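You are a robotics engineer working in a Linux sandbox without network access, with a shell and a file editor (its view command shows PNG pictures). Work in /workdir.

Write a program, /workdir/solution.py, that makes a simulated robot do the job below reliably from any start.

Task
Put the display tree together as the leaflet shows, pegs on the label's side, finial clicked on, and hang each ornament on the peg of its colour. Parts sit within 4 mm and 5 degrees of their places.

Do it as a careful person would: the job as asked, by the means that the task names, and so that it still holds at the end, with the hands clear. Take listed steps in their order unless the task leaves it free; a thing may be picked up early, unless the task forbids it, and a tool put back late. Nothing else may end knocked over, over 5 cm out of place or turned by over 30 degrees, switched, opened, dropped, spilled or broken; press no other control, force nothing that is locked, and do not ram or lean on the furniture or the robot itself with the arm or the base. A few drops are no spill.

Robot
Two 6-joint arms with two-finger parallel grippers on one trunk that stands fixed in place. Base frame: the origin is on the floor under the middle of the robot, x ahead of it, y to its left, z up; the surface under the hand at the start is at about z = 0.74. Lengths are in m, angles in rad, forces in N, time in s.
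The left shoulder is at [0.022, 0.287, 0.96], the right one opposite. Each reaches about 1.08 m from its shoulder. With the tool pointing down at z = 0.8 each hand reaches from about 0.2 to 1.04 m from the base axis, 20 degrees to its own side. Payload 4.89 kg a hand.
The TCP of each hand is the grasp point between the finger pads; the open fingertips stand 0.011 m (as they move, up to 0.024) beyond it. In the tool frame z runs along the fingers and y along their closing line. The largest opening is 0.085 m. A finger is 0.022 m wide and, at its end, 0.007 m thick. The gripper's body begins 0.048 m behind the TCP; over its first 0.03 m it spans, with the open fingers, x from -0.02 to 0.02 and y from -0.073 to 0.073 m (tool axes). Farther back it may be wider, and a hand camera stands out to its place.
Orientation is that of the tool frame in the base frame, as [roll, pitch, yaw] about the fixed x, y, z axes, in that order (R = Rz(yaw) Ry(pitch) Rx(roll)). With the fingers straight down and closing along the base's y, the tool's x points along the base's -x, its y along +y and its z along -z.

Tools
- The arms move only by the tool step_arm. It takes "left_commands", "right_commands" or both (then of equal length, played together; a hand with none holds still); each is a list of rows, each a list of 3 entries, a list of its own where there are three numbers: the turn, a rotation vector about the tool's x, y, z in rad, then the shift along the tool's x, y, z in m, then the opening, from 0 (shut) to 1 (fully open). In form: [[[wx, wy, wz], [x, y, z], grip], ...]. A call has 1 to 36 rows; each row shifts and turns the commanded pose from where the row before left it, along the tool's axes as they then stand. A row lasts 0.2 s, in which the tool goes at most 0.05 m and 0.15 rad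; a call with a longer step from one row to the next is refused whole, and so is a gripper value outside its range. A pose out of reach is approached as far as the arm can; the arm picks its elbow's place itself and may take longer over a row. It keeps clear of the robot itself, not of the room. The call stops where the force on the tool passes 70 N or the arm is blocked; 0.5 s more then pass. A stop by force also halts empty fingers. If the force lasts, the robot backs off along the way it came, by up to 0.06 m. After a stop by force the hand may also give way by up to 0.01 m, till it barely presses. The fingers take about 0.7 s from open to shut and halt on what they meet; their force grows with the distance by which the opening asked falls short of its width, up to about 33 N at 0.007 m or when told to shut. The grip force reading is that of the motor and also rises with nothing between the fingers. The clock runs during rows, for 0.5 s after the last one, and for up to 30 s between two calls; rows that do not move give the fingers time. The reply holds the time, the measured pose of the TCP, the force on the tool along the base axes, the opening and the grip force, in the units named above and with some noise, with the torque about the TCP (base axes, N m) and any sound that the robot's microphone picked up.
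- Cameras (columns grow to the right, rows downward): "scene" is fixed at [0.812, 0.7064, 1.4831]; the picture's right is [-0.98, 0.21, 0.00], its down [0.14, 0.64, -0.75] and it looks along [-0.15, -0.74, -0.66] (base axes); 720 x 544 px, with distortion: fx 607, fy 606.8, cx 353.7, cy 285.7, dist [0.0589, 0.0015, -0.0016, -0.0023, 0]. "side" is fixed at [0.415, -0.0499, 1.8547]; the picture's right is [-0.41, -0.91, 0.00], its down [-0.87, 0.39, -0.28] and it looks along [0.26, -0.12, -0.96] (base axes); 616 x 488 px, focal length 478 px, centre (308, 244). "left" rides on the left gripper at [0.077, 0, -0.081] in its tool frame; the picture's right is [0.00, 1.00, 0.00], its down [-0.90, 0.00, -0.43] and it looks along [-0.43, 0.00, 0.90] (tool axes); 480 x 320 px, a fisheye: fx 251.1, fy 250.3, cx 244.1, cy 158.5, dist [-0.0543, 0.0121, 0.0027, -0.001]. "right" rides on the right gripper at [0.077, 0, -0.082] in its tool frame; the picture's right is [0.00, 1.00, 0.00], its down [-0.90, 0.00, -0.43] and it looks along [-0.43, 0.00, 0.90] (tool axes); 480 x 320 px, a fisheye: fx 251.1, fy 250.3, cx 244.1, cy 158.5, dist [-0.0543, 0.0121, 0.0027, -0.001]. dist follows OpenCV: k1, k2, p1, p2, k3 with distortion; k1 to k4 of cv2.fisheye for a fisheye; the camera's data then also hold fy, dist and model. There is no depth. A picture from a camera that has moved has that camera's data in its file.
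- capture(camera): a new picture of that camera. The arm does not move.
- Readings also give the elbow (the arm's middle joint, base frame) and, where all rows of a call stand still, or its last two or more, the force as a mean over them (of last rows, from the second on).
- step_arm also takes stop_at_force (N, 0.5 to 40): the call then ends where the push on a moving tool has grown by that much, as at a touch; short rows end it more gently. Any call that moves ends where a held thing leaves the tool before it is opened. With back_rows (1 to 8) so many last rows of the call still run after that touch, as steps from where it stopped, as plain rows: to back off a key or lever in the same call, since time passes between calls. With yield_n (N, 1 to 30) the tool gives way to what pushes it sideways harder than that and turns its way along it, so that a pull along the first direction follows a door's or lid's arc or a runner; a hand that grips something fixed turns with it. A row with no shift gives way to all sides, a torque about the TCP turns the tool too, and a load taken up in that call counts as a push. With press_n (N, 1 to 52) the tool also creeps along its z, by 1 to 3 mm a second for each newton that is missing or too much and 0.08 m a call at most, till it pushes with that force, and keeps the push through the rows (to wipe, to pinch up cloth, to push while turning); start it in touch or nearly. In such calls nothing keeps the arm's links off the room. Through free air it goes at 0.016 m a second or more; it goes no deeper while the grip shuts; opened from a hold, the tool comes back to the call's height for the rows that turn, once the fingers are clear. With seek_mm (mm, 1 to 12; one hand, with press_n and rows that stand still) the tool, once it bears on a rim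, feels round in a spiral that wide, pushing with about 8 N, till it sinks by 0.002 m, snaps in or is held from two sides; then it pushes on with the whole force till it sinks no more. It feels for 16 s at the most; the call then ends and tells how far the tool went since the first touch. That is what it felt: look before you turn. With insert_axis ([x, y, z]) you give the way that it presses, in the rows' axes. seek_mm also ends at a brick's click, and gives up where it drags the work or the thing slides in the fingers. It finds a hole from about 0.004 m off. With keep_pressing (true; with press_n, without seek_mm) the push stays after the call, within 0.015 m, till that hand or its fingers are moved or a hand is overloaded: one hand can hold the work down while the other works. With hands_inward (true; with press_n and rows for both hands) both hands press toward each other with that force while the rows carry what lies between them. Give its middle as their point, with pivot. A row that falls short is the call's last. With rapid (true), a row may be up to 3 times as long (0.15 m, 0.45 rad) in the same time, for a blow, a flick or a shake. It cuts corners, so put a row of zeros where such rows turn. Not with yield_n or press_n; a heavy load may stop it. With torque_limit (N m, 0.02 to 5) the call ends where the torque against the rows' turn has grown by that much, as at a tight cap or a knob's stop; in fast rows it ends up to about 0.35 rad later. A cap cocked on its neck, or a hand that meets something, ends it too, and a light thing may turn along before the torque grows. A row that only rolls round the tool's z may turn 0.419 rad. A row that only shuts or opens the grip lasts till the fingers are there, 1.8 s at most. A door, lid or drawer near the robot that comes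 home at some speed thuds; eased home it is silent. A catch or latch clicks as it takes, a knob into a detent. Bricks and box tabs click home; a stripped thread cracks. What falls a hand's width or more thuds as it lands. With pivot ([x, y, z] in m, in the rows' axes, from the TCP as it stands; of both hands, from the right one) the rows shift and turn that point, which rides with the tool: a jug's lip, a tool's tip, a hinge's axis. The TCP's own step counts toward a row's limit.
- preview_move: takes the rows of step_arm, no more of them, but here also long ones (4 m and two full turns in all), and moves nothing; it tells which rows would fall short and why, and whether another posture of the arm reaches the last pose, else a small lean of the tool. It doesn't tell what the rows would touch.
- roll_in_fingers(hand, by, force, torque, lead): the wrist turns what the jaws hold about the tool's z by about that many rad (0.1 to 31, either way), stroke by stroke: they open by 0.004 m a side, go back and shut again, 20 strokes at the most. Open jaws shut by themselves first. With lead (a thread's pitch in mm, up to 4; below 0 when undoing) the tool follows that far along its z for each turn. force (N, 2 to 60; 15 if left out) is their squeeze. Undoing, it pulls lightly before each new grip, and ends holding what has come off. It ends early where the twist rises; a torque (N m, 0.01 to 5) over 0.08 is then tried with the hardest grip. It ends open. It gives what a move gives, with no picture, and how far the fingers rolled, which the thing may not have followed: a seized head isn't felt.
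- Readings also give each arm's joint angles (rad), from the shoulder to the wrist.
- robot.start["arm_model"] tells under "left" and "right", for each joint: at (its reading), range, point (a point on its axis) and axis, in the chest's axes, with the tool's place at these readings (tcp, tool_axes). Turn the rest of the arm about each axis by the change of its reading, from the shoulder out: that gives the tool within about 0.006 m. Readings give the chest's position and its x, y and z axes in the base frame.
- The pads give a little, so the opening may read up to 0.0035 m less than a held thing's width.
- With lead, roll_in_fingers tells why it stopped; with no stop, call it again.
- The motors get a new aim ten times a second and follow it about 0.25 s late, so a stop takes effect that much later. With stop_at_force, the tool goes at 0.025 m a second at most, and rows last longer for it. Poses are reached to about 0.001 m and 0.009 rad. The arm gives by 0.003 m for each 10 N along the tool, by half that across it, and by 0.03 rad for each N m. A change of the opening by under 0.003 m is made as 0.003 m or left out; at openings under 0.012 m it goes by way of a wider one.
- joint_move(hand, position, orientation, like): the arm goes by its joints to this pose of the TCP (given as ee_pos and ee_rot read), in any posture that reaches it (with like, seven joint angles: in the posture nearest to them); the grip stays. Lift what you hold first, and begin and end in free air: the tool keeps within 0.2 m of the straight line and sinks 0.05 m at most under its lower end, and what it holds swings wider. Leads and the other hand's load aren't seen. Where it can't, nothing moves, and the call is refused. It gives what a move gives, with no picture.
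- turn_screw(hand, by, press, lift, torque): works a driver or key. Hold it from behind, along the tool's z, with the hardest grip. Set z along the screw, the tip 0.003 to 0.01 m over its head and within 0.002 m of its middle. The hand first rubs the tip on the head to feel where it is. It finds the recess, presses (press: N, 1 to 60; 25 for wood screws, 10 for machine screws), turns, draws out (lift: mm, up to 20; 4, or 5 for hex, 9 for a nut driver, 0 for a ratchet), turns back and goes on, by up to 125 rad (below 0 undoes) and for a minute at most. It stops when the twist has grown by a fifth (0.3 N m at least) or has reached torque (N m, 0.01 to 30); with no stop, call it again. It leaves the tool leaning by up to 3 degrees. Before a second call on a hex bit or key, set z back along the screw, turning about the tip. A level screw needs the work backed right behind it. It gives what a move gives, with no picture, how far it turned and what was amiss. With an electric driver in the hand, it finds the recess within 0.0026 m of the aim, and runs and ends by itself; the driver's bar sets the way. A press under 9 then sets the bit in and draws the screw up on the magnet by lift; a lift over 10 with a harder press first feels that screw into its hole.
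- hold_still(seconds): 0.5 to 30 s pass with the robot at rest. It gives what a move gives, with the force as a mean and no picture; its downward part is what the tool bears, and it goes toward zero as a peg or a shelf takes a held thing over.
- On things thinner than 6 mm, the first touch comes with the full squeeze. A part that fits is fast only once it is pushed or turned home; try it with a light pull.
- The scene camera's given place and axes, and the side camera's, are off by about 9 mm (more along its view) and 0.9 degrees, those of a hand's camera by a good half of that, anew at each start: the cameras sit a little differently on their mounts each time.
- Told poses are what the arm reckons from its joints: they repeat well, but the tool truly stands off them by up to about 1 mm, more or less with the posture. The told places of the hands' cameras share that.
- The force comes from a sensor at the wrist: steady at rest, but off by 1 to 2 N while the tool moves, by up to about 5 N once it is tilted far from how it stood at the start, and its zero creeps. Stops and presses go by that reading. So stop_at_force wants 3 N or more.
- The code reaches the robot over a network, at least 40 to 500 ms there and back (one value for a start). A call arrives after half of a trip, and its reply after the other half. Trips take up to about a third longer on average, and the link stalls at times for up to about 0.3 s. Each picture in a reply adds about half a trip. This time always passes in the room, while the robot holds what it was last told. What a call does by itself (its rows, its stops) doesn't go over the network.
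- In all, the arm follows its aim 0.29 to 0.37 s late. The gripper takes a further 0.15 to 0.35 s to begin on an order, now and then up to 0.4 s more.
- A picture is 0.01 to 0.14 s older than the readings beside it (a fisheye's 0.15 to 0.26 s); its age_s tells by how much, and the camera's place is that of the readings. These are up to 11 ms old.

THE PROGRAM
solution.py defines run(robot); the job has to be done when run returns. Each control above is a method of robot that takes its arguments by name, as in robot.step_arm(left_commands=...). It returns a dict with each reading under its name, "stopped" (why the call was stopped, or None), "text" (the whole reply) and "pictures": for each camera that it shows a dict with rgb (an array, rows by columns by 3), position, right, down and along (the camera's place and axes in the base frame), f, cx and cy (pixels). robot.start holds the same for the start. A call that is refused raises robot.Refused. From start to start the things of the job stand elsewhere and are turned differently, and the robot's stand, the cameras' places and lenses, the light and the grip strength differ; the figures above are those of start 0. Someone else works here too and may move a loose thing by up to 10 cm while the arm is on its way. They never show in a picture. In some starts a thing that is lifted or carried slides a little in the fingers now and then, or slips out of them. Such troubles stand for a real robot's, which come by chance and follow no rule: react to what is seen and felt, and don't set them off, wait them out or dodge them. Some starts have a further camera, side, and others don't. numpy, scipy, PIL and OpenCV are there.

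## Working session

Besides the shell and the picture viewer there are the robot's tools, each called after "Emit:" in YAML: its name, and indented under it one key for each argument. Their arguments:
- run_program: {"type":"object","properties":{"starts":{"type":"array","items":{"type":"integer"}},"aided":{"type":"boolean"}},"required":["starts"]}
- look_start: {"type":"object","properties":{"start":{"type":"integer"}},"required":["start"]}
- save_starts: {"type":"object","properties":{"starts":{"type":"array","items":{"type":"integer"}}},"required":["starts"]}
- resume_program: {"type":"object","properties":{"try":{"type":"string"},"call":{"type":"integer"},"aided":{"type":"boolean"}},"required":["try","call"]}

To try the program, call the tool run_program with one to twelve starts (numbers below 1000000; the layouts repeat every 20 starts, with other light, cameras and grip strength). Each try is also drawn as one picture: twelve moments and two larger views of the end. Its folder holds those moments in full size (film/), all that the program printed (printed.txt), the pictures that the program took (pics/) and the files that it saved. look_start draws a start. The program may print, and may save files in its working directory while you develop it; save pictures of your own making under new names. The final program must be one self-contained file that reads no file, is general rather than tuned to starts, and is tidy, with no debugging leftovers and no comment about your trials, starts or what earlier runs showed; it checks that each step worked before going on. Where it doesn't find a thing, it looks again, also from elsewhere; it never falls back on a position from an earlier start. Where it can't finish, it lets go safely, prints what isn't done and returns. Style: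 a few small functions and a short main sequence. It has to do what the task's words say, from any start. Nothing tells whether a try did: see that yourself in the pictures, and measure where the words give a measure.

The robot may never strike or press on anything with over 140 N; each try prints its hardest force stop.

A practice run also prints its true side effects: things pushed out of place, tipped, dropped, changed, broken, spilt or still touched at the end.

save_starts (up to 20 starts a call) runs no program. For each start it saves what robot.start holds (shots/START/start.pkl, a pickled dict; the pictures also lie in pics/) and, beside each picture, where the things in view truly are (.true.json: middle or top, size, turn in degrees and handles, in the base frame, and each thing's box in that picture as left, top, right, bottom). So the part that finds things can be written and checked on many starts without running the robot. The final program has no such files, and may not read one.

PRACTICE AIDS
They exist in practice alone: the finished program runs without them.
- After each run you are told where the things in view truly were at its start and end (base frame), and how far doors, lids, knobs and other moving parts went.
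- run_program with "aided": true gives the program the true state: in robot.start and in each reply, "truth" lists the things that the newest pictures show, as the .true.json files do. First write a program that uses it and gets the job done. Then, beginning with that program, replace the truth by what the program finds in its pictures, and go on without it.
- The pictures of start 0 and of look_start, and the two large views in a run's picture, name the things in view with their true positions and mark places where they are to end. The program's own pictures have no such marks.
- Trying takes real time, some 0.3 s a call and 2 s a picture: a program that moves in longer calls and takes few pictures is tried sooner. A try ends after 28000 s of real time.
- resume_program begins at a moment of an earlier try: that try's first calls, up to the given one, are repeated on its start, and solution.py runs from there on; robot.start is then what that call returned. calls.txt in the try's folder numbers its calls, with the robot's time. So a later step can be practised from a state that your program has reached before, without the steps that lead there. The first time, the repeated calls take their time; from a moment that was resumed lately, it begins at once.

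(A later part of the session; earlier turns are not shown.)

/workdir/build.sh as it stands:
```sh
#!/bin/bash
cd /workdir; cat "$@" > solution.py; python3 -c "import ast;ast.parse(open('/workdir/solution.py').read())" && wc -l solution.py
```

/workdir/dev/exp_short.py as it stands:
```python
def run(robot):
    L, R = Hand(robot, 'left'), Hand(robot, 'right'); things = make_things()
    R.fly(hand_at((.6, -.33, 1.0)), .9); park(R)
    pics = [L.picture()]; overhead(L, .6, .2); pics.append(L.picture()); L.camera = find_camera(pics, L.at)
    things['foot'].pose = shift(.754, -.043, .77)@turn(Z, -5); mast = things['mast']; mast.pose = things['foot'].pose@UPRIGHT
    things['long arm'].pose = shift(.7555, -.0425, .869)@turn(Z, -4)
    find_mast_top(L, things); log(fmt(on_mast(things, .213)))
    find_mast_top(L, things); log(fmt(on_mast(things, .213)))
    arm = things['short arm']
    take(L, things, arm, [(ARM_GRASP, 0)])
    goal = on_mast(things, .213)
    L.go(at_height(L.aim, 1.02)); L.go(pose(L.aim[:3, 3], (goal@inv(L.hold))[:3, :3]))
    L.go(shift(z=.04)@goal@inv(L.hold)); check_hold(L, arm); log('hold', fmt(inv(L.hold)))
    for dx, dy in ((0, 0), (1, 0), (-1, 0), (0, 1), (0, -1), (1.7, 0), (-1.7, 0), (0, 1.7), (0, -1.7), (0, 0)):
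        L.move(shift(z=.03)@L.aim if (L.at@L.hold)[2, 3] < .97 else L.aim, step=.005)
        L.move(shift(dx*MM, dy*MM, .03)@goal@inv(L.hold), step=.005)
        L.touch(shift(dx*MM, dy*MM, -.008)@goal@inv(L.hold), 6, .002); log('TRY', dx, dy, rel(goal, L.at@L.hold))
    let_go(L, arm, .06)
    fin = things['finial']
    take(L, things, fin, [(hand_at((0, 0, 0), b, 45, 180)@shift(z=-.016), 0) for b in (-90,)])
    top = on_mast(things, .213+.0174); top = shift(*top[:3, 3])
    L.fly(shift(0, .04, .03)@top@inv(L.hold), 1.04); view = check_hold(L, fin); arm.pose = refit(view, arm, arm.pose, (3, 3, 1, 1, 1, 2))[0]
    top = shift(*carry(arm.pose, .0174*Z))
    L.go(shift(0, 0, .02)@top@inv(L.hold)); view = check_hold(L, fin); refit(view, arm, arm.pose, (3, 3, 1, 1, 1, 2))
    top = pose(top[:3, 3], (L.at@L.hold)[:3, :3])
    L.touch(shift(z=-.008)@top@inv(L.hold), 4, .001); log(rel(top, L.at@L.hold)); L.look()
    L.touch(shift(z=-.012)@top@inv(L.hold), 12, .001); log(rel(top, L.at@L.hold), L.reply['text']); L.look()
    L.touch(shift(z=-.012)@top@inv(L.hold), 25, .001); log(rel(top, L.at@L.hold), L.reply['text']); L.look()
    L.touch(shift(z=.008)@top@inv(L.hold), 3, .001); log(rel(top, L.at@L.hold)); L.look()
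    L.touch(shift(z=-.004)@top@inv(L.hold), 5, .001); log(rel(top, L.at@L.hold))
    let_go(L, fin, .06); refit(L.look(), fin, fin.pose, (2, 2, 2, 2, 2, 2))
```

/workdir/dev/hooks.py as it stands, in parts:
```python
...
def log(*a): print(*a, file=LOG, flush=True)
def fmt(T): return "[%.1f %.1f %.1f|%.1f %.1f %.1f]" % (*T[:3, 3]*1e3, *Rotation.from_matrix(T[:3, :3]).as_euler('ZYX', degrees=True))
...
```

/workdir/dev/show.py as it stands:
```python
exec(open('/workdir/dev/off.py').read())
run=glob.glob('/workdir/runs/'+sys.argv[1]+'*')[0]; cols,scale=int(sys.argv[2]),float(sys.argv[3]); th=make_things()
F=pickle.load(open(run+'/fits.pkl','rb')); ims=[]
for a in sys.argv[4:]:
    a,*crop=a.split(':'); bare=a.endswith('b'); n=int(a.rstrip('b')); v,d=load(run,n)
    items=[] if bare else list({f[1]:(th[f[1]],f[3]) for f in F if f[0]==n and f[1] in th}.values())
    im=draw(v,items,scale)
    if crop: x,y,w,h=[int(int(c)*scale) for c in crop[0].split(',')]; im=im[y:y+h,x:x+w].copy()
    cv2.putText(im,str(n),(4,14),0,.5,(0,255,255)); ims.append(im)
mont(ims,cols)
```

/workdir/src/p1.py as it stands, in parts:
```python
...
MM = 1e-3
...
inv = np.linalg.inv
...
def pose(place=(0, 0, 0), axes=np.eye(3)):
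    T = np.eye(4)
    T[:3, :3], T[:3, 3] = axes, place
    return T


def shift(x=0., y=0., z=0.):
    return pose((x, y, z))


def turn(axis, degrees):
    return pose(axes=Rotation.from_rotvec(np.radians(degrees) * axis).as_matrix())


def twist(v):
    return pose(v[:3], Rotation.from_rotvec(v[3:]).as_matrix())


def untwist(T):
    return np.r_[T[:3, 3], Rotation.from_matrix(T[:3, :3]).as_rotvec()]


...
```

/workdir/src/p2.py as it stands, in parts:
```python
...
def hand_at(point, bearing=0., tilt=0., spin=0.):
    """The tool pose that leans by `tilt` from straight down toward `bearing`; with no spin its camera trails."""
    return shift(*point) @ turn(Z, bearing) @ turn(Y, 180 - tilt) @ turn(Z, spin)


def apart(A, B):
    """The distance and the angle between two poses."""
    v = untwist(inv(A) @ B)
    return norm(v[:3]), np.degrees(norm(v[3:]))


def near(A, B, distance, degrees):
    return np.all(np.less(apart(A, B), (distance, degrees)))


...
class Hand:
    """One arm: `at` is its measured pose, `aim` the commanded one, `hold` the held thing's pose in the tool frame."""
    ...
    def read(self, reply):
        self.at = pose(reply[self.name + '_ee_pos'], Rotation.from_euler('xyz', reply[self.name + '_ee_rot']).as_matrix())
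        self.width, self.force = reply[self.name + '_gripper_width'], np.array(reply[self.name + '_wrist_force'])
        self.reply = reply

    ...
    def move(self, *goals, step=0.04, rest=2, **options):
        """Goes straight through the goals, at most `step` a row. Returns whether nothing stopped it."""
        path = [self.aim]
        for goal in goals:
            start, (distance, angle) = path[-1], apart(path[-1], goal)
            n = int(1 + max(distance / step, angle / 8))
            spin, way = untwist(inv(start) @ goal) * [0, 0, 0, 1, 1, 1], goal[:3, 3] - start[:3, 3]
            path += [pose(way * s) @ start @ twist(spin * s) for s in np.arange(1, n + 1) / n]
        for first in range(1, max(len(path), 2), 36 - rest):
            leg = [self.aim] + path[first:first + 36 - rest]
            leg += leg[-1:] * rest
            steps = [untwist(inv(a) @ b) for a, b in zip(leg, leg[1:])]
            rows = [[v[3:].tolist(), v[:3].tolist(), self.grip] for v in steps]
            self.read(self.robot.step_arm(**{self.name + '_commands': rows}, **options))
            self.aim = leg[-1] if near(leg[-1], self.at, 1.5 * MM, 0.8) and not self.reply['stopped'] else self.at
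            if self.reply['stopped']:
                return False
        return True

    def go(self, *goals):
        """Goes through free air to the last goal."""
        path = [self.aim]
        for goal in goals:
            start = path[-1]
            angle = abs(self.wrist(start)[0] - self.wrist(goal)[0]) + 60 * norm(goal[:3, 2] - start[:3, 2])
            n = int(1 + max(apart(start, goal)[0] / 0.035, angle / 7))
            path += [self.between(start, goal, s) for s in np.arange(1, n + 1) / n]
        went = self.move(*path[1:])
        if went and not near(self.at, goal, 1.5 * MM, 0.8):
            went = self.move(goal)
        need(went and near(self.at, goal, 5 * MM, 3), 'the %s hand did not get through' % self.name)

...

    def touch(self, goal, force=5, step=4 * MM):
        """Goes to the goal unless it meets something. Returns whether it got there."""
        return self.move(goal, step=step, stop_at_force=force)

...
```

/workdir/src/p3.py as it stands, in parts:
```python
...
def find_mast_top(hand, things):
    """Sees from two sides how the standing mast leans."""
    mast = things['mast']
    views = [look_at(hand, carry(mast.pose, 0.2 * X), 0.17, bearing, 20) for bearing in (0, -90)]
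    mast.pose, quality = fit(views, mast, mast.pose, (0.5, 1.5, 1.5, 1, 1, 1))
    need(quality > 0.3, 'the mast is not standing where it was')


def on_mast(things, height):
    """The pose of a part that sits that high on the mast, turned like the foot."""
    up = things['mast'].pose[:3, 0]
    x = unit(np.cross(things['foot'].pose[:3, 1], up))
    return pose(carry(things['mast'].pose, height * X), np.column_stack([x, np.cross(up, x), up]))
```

```bash
cd /workdir; cut -c1-250 runs/013_start1/log.txt | grep -v "^left_\|^right_\|^chest\|^time"
```

```text
  214 r [601.1 -329.4 1000.3|-179.8 0.0 -179.7] off (-1.1 0.6 -0.3|0.3 -0.0 -0.2) F [0.5, 0.4, -0.1] w 85.1 roll -5
  217 r [421.5 -340.1 1080.3|-179.8 -0.1 180.0] off (-1.5 -0.1 -0.3|-0.0 0.1 -0.2) F [-0.1, -0.3, -0.3] w 85.1 roll -9
  218 r [420.3 -340.6 1080.3|-179.8 -0.1 180.0] off (-0.3 -0.6 -0.3|-0.0 0.1 -0.2) F [0.2, -0.6, -0.3] w 85.1 roll -9
  221 l [600.3 200.0 1049.5|179.9 -0.3 179.7] off (-0.3 -0.0 0.5|-0.3 0.3 0.1) F [-0.1, -0.4, 0.1] w 84.8 roll 9
  225 l [734.1 -44.7 1012.6|-180.0 20.0 179.7] off (0.1 0.5 1.1|-0.3 0.0 -0.0) F [-0.4, 0.0, 1.4] w 84.8 roll 27
  231 l [752.2 -21.9 1012.4|90.1 19.8 180.0] off (1.3 0.4 0.9|-0.1 0.2 -0.1) F [-0.1, 0.3, 1.1] w 84.8 roll -71
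  232 l [751.4 -23.6 1014.4|90.1 19.8 180.0] off (-1.0 -0.4 -0.4|-0.1 0.2 -0.1) F [0.0, 0.5, 1.0] w 84.8 roll -71
      fit v4 mast [754.2 -43.7 747.9|1.9 -89.2 -6.3] moved (-0.1 -0.7 -0.3|0.6 0.8 0.1) q 0.42 TRUE [0.756, -0.043, 0.86] yaw 175.0 tilt 1 z [0.748, 0.972]
[757.1 -43.6 960.9|-5.0 0.8 -0.1]
  238 l [737.0 -46.3 1014.2|-180.0 19.8 -179.7] off (-0.4 -0.5 -0.5|0.3 0.2 -0.0) F [-0.5, 0.4, 1.9] w 84.8 roll 26
  244 l [754.8 -23.2 1014.0|89.9 19.9 -179.9] off (0.1 0.1 -0.5|0.1 0.1 0.1) F [0.0, 0.3, 1.4] w 84.8 roll -72
      fit v6 mast [754.1 -43.8 747.9|1.6 -89.2 -5.5] moved (-0.1 -0.1 0.1|0.5 0.1 0.0) q 0.45 TRUE [0.756, -0.043, 0.86] yaw 175.0 tilt 1 z [0.748, 0.972]
[757.2 -43.7 960.9|-5.0 0.8 -0.1]
  248 l [580.6 220.6 1050.6|180.0 -0.3 -179.8] off (-0.6 0.6 -0.6|0.2 0.3 0.0) F [0.2, -0.9, -0.1] w 84.8 roll 7
      spot v7 short arm [557.5 225.0 761.0|-90.0 0.0 0.0] s 0.44
      fit v7 short arm [557.8 224.6 760.5|-89.8 0.0 0.1] moved (0.4 0.3 -0.5|0.1 0.0 0.2) q 0.90 TRUE [0.542, 0.225, 0.753] yaw -90.0 tilt 0 z [0.745, 0.761]
  255 l [557.8 251.9 831.7|-89.7 -45.1 179.9] off (0.2 -0.2 -0.7|-0.1 0.1 -0.2) F [0.4, 0.5, 2.7] w 48.8 roll 68
      fit v8 short arm [557.6 225.2 761.6|-89.9 0.3 -0.0] moved (-0.7 -0.2 1.1|-0.1 0.3 -0.1) q 0.97 TRUE [0.542, 0.225, 0.753] yaw -90.0 tilt 0 z [0.745, 0.761]
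  259 l [557.7 252.9 792.9|-89.7 -45.1 179.9] off (-0.1 -0.2 -1.0|0.1 0.4 -0.1) F [0.2, 0.1, 2.4] w 48.8 roll 68
      fit v9 short arm [558.0 225.1 761.7|-89.8 0.5 0.4] moved (0.1 0.4 0.1|0.5 0.2 0.1) q 0.93 TRUE [0.542, 0.225, 0.753] yaw -90.0 tilt 0 z [0.745, 0.761]
  261 l [557.7 252.7 773.6|-89.9 -44.7 -179.8] off (0.3 0.1 -1.3|-0.2 0.2 -0.3) F [0.2, 0.4, 2.2] w 48.8 roll 68
  263 l [557.8 252.7 773.7|-89.9 -44.7 -179.7] off  F [0.4, 0.5, 2.2] w 28.0 roll 68
  265 l [558.0 253.5 813.6|-89.9 -44.7 -179.8] off (-0.2 -0.2 -1.8|-0.2 0.2 -0.3) F [0.1, 0.7, 0.9] w 28.0 roll 68
  266 l [557.8 251.1 812.0|-90.9 -44.5 -179.0] off (0.4 0.0 1.0|-0.1 -0.0 0.5) F [0.1, 0.8, 0.7] w 28.0 roll 68
  268 l [557.4 250.8 1020.1|-90.8 -44.5 -179.1] off (1.0 0.4 0.8|-0.1 -0.0 0.4) F [0.3, 0.5, 0.6] w 28.0 roll 68
  274 l [557.4 253.9 1020.0|-8.6 -43.9 -178.7] off (-0.4 -1.8 -0.4|-1.1 -0.4 2.9) F [-0.8, 0.3, 1.1] w 28.0 roll 175 left hand out of reach, approached as far as the arm can: row 24 (row 24: joint 6 at its end (1 is at the shoulder); short by 0.002 m
  275 l [557.9 254.8 1020.0|-8.7 -43.8 -178.7] off (-0.1 -2.8 -0.1|-1.2 -0.5 3.0) F [-0.6, 0.2, 0.9] w 28.0 roll 175 left hand out of reach, approached as far as the arm can: row 1 (row 1: joint 6 at its end (1 is at the shoulder); short by 0.003 m a
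```

```bash
cd /workdir; cat > dev/exp_follow.py <<'E'


def run(robot):
    L = Hand(robot, 'left'); aim = [L.at]; rng = np.random.default_rng(0)
    def raw(goal, n, rest, tag, **k):
        start = aim[0]; spin, way = untwist(inv(start)@goal)*[0, 0, 0, 1, 1, 1], goal[:3, 3]-start[:3, 3]
        leg = [pose(way*s)@start@twist(spin*s) for s in np.arange(0, n+1)/max(n, 1)]; leg += leg[-1:]*rest
        rows = [[v[3:].tolist(), v[:3].tolist(), 1.] for v in [untwist(inv(a)@b) for a, b in zip(leg, leg[1:])]]
        L.read(robot.step_arm(left_commands=rows, **k)); aim[0] = goal
        log(tag, np.round((L.at-goal)[:3, 3]*1e3, 1), np.round(np.degrees(untwist(inv(goal)@L.at)[3:]), 1))
    for i in range(5):
        G = hand_at(np.array([.65, 0, 1.0])+rng.uniform(-.05, .05, 3), rng.uniform(-30, 30), 45)
        raw(G, 20, 2, 'far'); raw(G, 0, 6, ' rest')
        raw(shift(z=.004)@G, 1, 0, ' up'); raw(G, 2, 2, ' down')
    for i in range(8): raw(shift(.0003)@aim[0], 1, 1, 'x+.3')
    for i in range(8): raw(shift(0, .0003)@aim[0], 1, 1, 'y+.3')
    for i in range(6): raw(shift(z=-.006)@aim[0], 3, 0, 'z-6', stop_at_force=6)
    for i in range(6): raw(shift(z=-.006)@aim[0], 6, 2, 'z-6 slow', stop_at_force=6)
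    for i in range(6): raw(aim[0]@turn(Z, .2), 1, 1, 'roll+.2')
E
./build.sh src/p1.py src/p2.py src/p3.py dev/hooks.py dev/exp_follow.py
```

```text
696 solution.py
```

Emit:
run_program:
  starts: [1]
  aided: true

```text
start 1: the program ran to its end; ended at 94 s after 54 calls; force stops 0; side effects: none; picture: runs/014_start1/film.png
truly, at the start (base frame, m): tree foot middle [0.846, 0.052, 0.755], turned -96.0 degrees; stepped mast middle [0.7, 0.254, 0.755], turned -90.0 degrees; red ornament middle [0.546, -0.387, 0.749], turned -86.0 degrees; orange ornament middle [0.75, -0.197, 0.744], turned -5.0 degrees; yellow ornament middle [0.54, -0.306, 0.749], turned -82.0 degrees; green ornament middle [0.63, -0.227, 0.749], turned 136.0 degrees; long peg arm middle [0.616, 0.225, 0.753], turned -90.0 degrees; blue ornament middle [0.533, -0.227, 0.749], turned -87.0 degrees; purple ornament middle [0.552, -0.466, 0.749], turned -82.0 degrees; pink ornament middle [0.766, -0.403, 0.744], turned -105.0 degrees; short peg arm middle [0.542, 0.225, 0.753], turned -90.0 degrees; gold finial middle [0.7, 0.095, 0.761], turned 90.0 degrees; ornament tray middle [0.595, -0.343, 0.744], turned -86.0 degrees; stick tray middle [0.62, 0.225, 0.744], turned -90.0 degrees; yellow fabric paint middle [0.61, 0.45, 0.779], turned -60.0 degrees
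truly, at the end (base frame, m): tree foot middle [0.846, 0.052, 0.755], turned -96.0 degrees; stepped mast middle [0.7, 0.254, 0.755], turned -90.0 degrees; red ornament middle [0.546, -0.387, 0.749], turned -86.0 degrees; orange ornament middle [0.75, -0.197, 0.744], turned -5.0 degrees; yellow ornament middle [0.54, -0.306, 0.749], turned -82.0 degrees; green ornament middle [0.63, -0.227, 0.749], turned 136.0 degrees; long peg arm middle [0.616, 0.225, 0.753], turned -90.0 degrees; blue ornament middle [0.533, -0.227, 0.749], turned -87.0 degrees; purple ornament middle [0.552, -0.466, 0.749], turned -82.0 degrees; pink ornament middle [0.766, -0.403, 0.744], turned -105.0 degrees; short peg arm middle [0.542, 0.225, 0.753], turned -90.0 degrees; gold finial middle [0.7, 0.095, 0.761], turned 90.0 degrees; stick tray middle [0.62, 0.225, 0.744], turned -90.0 degrees; ornament tray middle [0.595, -0.343, 0.744], turned -86.0 degrees
```

```bash
cd /workdir; cat runs/014_start1/log.txt
```

```text
far [-0.4 -0.7  0.2] [-0.1  0.   0. ]
 rest [-0.4 -0.5  0.1] [-0.2  0.1 -0.1]
 up [-0.3 -0.3 -0.1] [-0.2  0.1 -0.1]
 down [-0.5 -0.3 -0.1] [-0.2  0.1 -0.1]
far [-0.8  0.  -0.4] [ 0.3  0.  -0.1]
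 rest [-0.7 -0.1 -0.4] [ 0.3  0.  -0.1]
 up [-0.6  0.  -0.4] [ 0.3  0.  -0.1]
 down [-0.9 -0.1 -0.4] [ 0.3  0.  -0.1]
far [-0.4  0.1  0.1] [ 0.  0. -0.]
 rest [-0.4 -0.   0.1] [ 0.  0. -0.]
 up [-0.2 -0.2  0. ] [-0.1  0.  -0. ]
 down [-0.5 -0.   0.2] [ 0.  0. -0.]
far [-0.3 -0.1 -0.4] [-0.3  0.2  0. ]
 rest [-0.3 -0.1 -0.4] [-0.3  0.2  0. ]
 up [-0.7 -0.2 -0.2] [-0.3  0.2  0. ]
 down [-0.4 -0.2 -0.1] [-0.3  0.2  0. ]
far [-0.  -0.6 -0.3] [ 0.1 -0.1 -0.1]
 rest [-0.  -0.5 -0.3] [ 0.1 -0.1 -0.1]
 up [ 0.2 -0.5  0. ] [ 0.1 -0.1 -0.1]
 down [-0.3 -0.4  0.1] [ 0.1 -0.1 -0.1]
x+.3 [-0.5 -0.4  0.1] [ 0.1 -0.1 -0.1]
x+.3 [-0.9 -0.4  0.1] [ 0.1 -0.1 -0.1]
x+.3 [-1.2 -0.4  0.1] [ 0.1 -0.1 -0.1]
x+.3 [-0.3 -1.1  0.2] [ 0.1 -0.1 -0.1]
x+.3 [-0.6 -1.1  0.2] [ 0.1 -0.1 -0.1]
x+.3 [-0.6 -0.   0.3] [ 0.1 -0.1 -0.1]
x+.3 [-0.9 -0.   0.3] [ 0.1 -0.1 -0.1]
x+.3 [-0.3 -0.4  0.1] [ 0.1 -0.1 -0.1]
y+.3 [-0.3 -0.7  0.1] [ 0.1 -0.1 -0.1]
y+.3 [-0.3 -1.   0.1] [ 0.1 -0.1 -0.1]
y+.3 [-0.6 -0.5  0.3] [ 0.1 -0.1 -0.1]
y+.3 [-0.6 -0.8  0.3] [ 0.1 -0.1 -0.1]
y+.3 [-0.6 -1.1  0.3] [ 0.1 -0.1 -0.1]
y+.3 [-0.1 -0.4  0.1] [ 0.1 -0.1 -0.1]
y+.3 [-0.1 -0.8  0.1] [ 0.1 -0.1 -0.1]
y+.3 [-0.1 -1.1  0.1] [ 0.1 -0.1 -0.1]
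z-6 [-0.2 -1.   0.2] [ 0.1 -0.1 -0.1]
z-6 [-0.  -0.9  0.3] [ 0.1 -0.1 -0.1]
z-6 [ 0.1 -1.1  0. ] [ 0.1 -0.1 -0.1]
z-6 [ 0.1 -0.9 -0.1] [ 0.1 -0.1 -0.1]
z-6 [ 0.1 -1.   0. ] [ 0.1 -0.1 -0.1]
z-6 [-0.  -1.1  0. ] [ 0.1 -0.1 -0.1]
z-6 slow [-0.  -1.   0.7] [ 0.1 -0.1 -0.1]
z-6 slow [ 0.2 -0.8  0. ] [ 0.1 -0.1 -0.1]
z-6 slow [ 0.1 -0.9  0.1] [ 0.1 -0.1 -0.1]
z-6 slow [ 0.3 -0.4  0. ] [ 0.1 -0.1 -0.1]
z-6 slow [-0.6 -0.5  0.3] [ 0.1 -0.1 -0.1]
z-6 slow [-0.4 -0.4  0.4] [ 0.1 -0.1 -0.1]
roll+.2 [-0.4 -0.4  0.5] [ 0.1 -0.1 -0.3]
roll+.2 [-0.4 -0.4  0.5] [ 0.1 -0.3  0.1]
roll+.2 [-0.4 -0.4  0.4] [ 0.1 -0.3 -0.1]
roll+.2 [-0.3 -0.4  0.6] [ 0.   0.2 -0.1]
roll+.2 [-0.3 -0.4  0.5] [ 0.   0.2 -0.3]
roll+.2 [-0.4 -0.3  0.5] [-0.   0.   0.2]
```

```bash
cd /workdir; python3 - <<'E'
s=open('src/p2.py').read()
s=s.replace("near(leg[-1], self.at, 1.5 * MM, 0.8) and not","near(leg[-1], self.at, 2.5 * MM, 1.2) and not")
s=s.replace("if went and not near(self.at, goal, 1.5 * MM, 0.8):","if went and not near(self.at, goal, 2.5 * MM, 1.2):")
s=s.replace('''    def touch(self''','''    def settle(self, goal):
        """Makes a short move as exactly as the arm can."""
        for _ in range(4):
            self.move(goal, step=0.01, rest=1)
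            if apart(self.at, goal)[0] < 0.7 * MM:
                break
            self.aim = pose(self.at[:3, 3], self.aim[:3, :3])

    def touch(self''')
open('src/p2.py','w').write(s)
s=open('dev/exp_short.py').read()
s=s.replace("L.go(pose(L.aim[:3, 3], (goal@inv(L.hold))[:3, :3]))","L.go(pose(L.aim[:3, 3], (turn(Z, 30)@goal@inv(L.hold))[:3, :3]))")
s=s.replace("    find_mast_top(L, things); log(fmt(on_mast(things, .213)))\n","",1)
s=s.replace("L.move(shift(dx*MM, dy*MM, .03)@goal@inv(L.hold), step=.005)","L.settle(shift(dx*MM, dy*MM, .03)@goal@inv(L.hold))")
s=s.replace("L.go(shift(0, 0, .02)@top@inv(L.hold)); view","L.go(shift(0, 0, .02)@top@inv(L.hold)); L.settle(L.aim); view")
open('dev/exp_short.py','w').write(s)
E
./build.sh src/p1.py src/p2.py src/p3.py dev/hooks.py dev/exp_short.py
```

```text
717 solution.py
```

Emit:
resume_program:
  try: "012_start1"
  call: 114
  aided: true

```text
start 1: the program ran to its end; ended at 404 s after 90 calls; force stops 0; side effects: none; picture: runs/015_start1/film.png
truly, at the start (base frame, m): tree foot middle [0.846, 0.052, 0.755], turned -96.0 degrees; stepped mast middle [0.7, 0.254, 0.755], turned -90.0 degrees; red ornament middle [0.546, -0.387, 0.749], turned -86.0 degrees; orange ornament middle [0.75, -0.197, 0.744], turned -5.0 degrees; yellow ornament middle [0.54, -0.306, 0.749], turned -82.0 degrees; green ornament middle [0.63, -0.227, 0.749], turned 136.0 degrees; long peg arm middle [0.616, 0.225, 0.753], turned -90.0 degrees; blue ornament middle [0.533, -0.227, 0.749], turned -87.0 degrees; purple ornament middle [0.552, -0.466, 0.749], turned -82.0 degrees; pink ornament middle [0.766, -0.403, 0.744], turned -105.0 degrees; short peg arm middle [0.542, 0.225, 0.753], turned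 -90.0 degrees; gold finial middle [0.7, 0.095, 0.761], turned 90.0 degrees; ornament tray middle [0.595, -0.343, 0.744], turned -86.0 degrees; stick tray middle [0.62, 0.225, 0.744], turned -90.0 degrees; yellow fabric paint middle [0.61, 0.45, 0.779], turned -60.0 degrees
truly, at the end (base frame, m): tree foot middle [0.754, -0.043, 0.755], turned -5.0 degrees; stepped mast middle [0.754, -0.043, 0.86], turned 175.0 degrees; red ornament middle [0.546, -0.387, 0.749], turned -86.0 degrees; orange ornament middle [0.708, -0.067, 0.837], turned 2.0 degrees; yellow ornament middle [0.794, -0.071, 0.832], turned 0.0 degrees; green ornament middle [0.879, -0.083, 0.828], turned -5.0 degrees; long peg arm middle [0.753, -0.058, 0.861], turned -5.0 degrees; blue ornament middle [0.533, -0.227, 0.749], turned -87.0 degrees; purple ornament middle [0.552, -0.466, 0.749], turned -82.0 degrees; pink ornament middle [0.766, -0.403, 0.744], turned -105.0 degrees; short peg arm middle [0.753, -0.059, 0.951], turned -6.0 degrees; gold finial middle [0.754, -0.043, 0.975], turned 89.0 degrees; ornament tray middle [0.595, -0.343, 0.744], turned -86.0 degrees; stick tray middle [0.62, 0.225, 0.744], turned -90.0 degrees
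```

```bash
cd /workdir; cut -c1-250 runs/015_start1/log.txt | grep -v "^left_\|^right_\|^chest\|^time" | awk '/^hold/{p=1} p' | grep -v "^ *[0-9]* l .* roll -1[56][0-9]$"
```

```text
hold [-28.1 0.3 10.2|0.8 -45.0 178.5]
  275 l [730.0 -41.2 971.7|-4.4 -44.0 178.7] off (6.1 0.4 -5.5|0.1 -0.2 0.2) F [-0.5, 0.6, 3.2] w 28.0 roll -161 stopped in row 19 (left hand): the force on the tool changed by as much as was asked; the commanded pose now lies on the row's line, as f
TRY 0 0 (0.5 -0.2 0.1|0.2 0.2 -0.1)
  284 l [730.2 -40.7 971.6|-4.3 -44.3 178.7] off (5.4 -0.0 -6.0|0.1 0.1 0.1) F [-0.8, 0.8, 3.2] w 28.0 roll -161 stopped in row 20 (left hand): the force on the tool changed by as much as was asked; the commanded pose now lies on the row's line, as f
TRY 1 0 (0.7 0.3 0.2|0.2 -0.1 0.0)
  294 l [728.6 -41.3 971.5|-3.8 -44.4 178.0] off (5.7 0.5 -5.6|-0.2 0.2 -0.3) F [-0.8, 0.9, 2.9] w 28.0 roll -161 stopped in row 20 (left hand): the force on the tool changed by as much as was asked; the commanded pose now lies on the row's line, as 
TRY -1 0 (-0.8 -0.5 0.1|-0.3 -0.2 0.1)
  304 l [729.8 -40.6 971.9|-4.0 -44.3 178.3] off (6.1 0.8 -5.8|-0.1 0.1 -0.1) F [-0.6, 0.4, 2.9] w 28.0 roll -161 stopped in row 19 (left hand): the force on the tool changed by as much as was asked; the commanded pose now lies on the row's line, as 
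TRY 0 1 (0.3 0.3 0.5|-0.1 -0.1 0.0)
  312 l [729.9 -42.1 972.0|-4.2 -43.8 178.6] off (6.2 0.3 -5.8|0.1 -0.4 -0.0) F [-0.9, 0.7, 3.0] w 28.0 roll -161 stopped in row 19 (left hand): the force on the tool changed by as much as was asked; the commanded pose now lies on the row's line, as 
TRY 0 -1 (0.4 -1.1 0.3|0.1 0.4 0.1)
  321 l [731.9 -40.5 971.7|-4.4 -44.8 178.9] off (6.2 -0.3 -5.4|0.2 0.6 0.2) F [-0.9, 0.4, 3.4] w 28.0 roll -161 stopped in row 20 (left hand): the force on the tool changed by as much as was asked; the commanded pose now lies on the row's line, as f
TRY 1.7 0 (2.5 0.7 0.5|0.3 -0.6 0.0)
  327 l [727.9 -40.7 999.4|-3.9 -43.8 178.1] off (25.1 0.5 -25.7|-0.2 -0.4 -0.2) F [-0.7, 0.1, 2.0] w 28.0 roll -161 stopped in row 5 (left hand): the force on the tool changed by as much as was asked; the commanded pose now lies on the row's line, a
TRY -1.7 0 (-2.1 0.1 27.7|-0.3 0.4 0.0)
  334 l [729.6 -39.4 971.3|-4.2 -44.4 178.7] off (5.5 0.3 -5.5|0.2 0.2 0.0) F [-0.6, 0.5, 3.0] w 28.0 roll -161 stopped in row 20 (left hand): the force on the tool changed by as much as was asked; the commanded pose now lies on the row's line, as fa
TRY 0 1.7 (0.0 1.6 -0.1|0.2 -0.2 0.1)
  342 l [729.1 -42.9 987.6|-4.3 -44.1 178.4] off (16.5 0.8 -17.5|-0.2 -0.1 0.1) F [-0.5, 0.6, 3.0] w 28.0 roll -161 stopped in row 11 (left hand): the force on the tool changed by as much as was asked; the commanded pose now lies on the row's line, a
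TRY 0 -1.7 (-0.5 -2.1 16.1|-0.0 0.1 -0.2)
  350 l [728.6 -41.7 971.5|-4.2 -44.3 178.3] off (5.0 1.0 -6.3|-0.2 0.1 0.0) F [-1.0, 0.6, 2.9] w 28.0 roll -161 stopped in row 19 (left hand): the force on the tool changed by as much as was asked; the commanded pose now lies on the row's line, as f
TRY 0 0 (-0.8 -0.9 0.1|-0.1 -0.1 -0.1)
  362 l [580.8 220.1 1052.0|-180.0 -0.7 179.8] off (-0.8 0.1 -2.0|-0.2 0.7 -0.0) F [0.4, -0.8, 0.2] w 44.5 roll 7
      spot v9 finial [702.5 92.5 759.0|0.0 0.0 0.0] s 0.52
      fit v9 finial [701.5 93.6 758.7|-0.0 -0.0 0.0] moved (-1.0 1.1 -0.3|0.0 -0.0 -0.0) q 0.92 TRUE [0.7, 0.095, 0.761] yaw 90.0 tilt 0 z [0.745, 0.776]
  369 l [700.6 106.0 830.9|-89.8 -44.9 179.4] off (-0.2 0.9 -1.4|-0.5 -0.1 -0.2) F [0.5, 0.4, 2.6] w 48.3 roll 91
      fit v10 finial [699.8 94.9 764.3|-0.0 0.0 0.0] moved (-1.7 1.4 5.6|0.0 0.0 -0.0) q 0.88 TRUE [0.7, 0.095, 0.761] yaw 90.0 tilt 0 z [0.745, 0.776]
  372 l [697.9 107.2 796.3|-89.8 -44.9 179.3] off (-0.2 1.9 -1.2|-0.6 -0.1 -0.2) F [0.4, 0.5, 2.4] w 48.3 roll 91
      fit v11 finial [699.8 95.1 765.1|-0.0 0.0 0.0] moved (-0.1 0.1 0.8|0.0 0.0 -0.0) q 0.96 TRUE [0.7, 0.095, 0.761] yaw 90.0 tilt 0 z [0.745, 0.776]
  374 l [698.0 107.0 777.5|-89.8 -44.9 179.3] off (0.4 1.8 -1.2|-0.6 -0.1 -0.2) F [-0.2, 0.5, 2.5] w 48.3 roll 91
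  376 l [698.0 107.0 777.6|-89.8 -44.9 179.3] off  F [0.3, 0.4, 2.4] w 28.5 roll 91
  378 l [698.4 106.9 817.6|-89.8 -44.9 179.4] off (0.5 1.4 -1.2|-0.4 -0.1 -0.2) F [0.3, 0.4, 1.5] w 28.5 roll 91
  381 l [756.0 7.9 1021.4|-89.7 -44.6 179.0] off (0.6 -0.2 -0.2|-0.2 -0.3 -0.1) F [0.2, 0.6, 2.2] w 28.5 roll 102
      fit v12 finial [755.9 -4.2 1009.1|-0.1 0.3 0.3] moved (-1.7 -0.3 0.3|-0.0 0.0 -0.0) q 0.70 TRUE [0.756, -0.004, 1.004] yaw 90.0 tilt 1 z [0.988, 1.02]
      fit v12 short arm [754.0 -44.5 959.9|-5.1 0.4 0.5] moved (-2.4 -0.2 -1.1|0.4 -0.7 0.1) q 0.91 TRUE [0.753, -0.059, 0.951] yaw -5.0 tilt 0 z [0.943, 0.959]
  383 l [754.3 -32.3 1009.8|-89.7 -44.6 179.0] off (0.1 -0.2 -0.3|-0.3 -0.3 -0.1) F [0.0, 1.1, 2.1] w 28.5 roll 106
  384 l [754.3 -32.2 1009.7|-89.7 -44.6 179.0] off (-0.1 -0.2 -0.3|-0.3 -0.3 -0.1) F [0.2, 1.1, 2.1] w 28.5 roll 106
      fit v13 finial [754.1 -44.3 997.5|-0.1 0.3 0.3] moved (-0.1 0.0 0.1|0.0 0.0 -0.0) q 0.74 TRUE [0.754, -0.044, 0.993] yaw 90.0 tilt 1 z [0.977, 1.009]
      fit v13 short arm [753.8 -44.0 959.8|-5.1 0.2 0.8] moved (-0.3 0.4 -0.1|0.3 -0.2 0.0) q 0.75 TRUE [0.753, -0.059, 0.951] yaw -5.0 tilt 0 z [0.943, 0.959]
  389 l [754.2 -32.3 993.2|-89.7 -44.7 179.0] off (8.1 0.3 -8.5|0.0 0.1 0.0) F [0.3, 0.6, 3.1] w 28.5 roll 106 stopped in row 21 (left hand): the force on the tool changed by as much as was asked; the commanded pose now lies on the row's line, as far
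(-0.2 0.3 3.8|-0.1 -0.0 -0.0)
  391 l [754.3 -32.2 992.9|-89.6 -45.0 178.6] off (10.6 0.3 -11.2|-0.3 0.3 -0.0) F [0.5, 0.2, 3.8] w 28.5 roll 106 stopped in row 9 (left hand): the force on the tool changed by as much as was asked; the commanded pose now lies on the row's line, as 
(-0.2 0.3 3.5|-0.3 0.2 -0.2) time: 391.2
left joints allow a turn about the tool's z of: [4.887, -1.222]
stopped in row 9 (left hand): the force on the tool changed by as much as was asked; the commanded pose now lies on the row's line, as far along as the tool got
  396 l [754.3 -32.4 985.2|-89.8 -45.0 179.6] off (5.3 0.2 -5.6|0.5 0.3 0.1) F [0.3, 0.6, 17.8] w 27.5 roll 106 heard: snap
(0.1 0.1 -4.2|-0.3 -0.4 0.3) time: 395.6
left joints allow a turn about the tool's z of: [4.887, -1.222]
heard: snap
  399 l [754.3 -33.0 985.3|-89.6 -43.9 179.0] off (-8.2 -0.1 9.0|0.0 -0.7 -0.1) F [0.8, 0.4, 1.3] w 27.5 roll 106 stopped in row 13 (left hand): the force on the tool changed by as much as was asked; the commanded pose now lies on the row's line, as 
(-0.0 -0.3 -4.3|0.7 0.0 0.1)
  400 l [754.5 -32.4 985.1|-89.6 -44.7 178.4] off (-0.4 -0.1 0.1|-0.5 0.1 -0.0) F [1.4, 0.4, 1.8] w 27.5 roll 105
(0.0 0.1 -4.3|-0.1 0.4 -0.3)
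  402 l [754.5 -32.4 985.1|-89.6 -44.7 178.4] off  F [0.6, 0.6, 1.9] w 44.5 roll 105
  404 l [755.5 9.9 1029.0|-89.6 -44.7 178.4] off (0.4 -0.3 -0.8|-0.5 0.1 -0.0) F [0.4, 0.5, 1.8] w 44.5 roll 101
      fit v18 finial [753.8 -45.8 974.4|-0.4 0.9 0.5] moved (-0.4 -1.3 1.5|0.2 0.3 0.0) q 0.51 TRUE [0.754, -0.043, 0.975] yaw 89.0 tilt 0 z [0.959, 0.991]
```

```bash
cd /workdir; python3 dev/show.py 015 3 1 3 4 7 10 12 13 17b 18; python3 - <<'E'
import cv2
a=cv2.imread('/workdir/view/a.png'); f=cv2.imread('/workdir/runs/015_start1/film.png'); a[640:,960:]=cv2.resize(f[600:1000,40:640],(480,320)); cv2.imwrite('/workdir/view/a.png',a)
E
```

```text
(no output)
```

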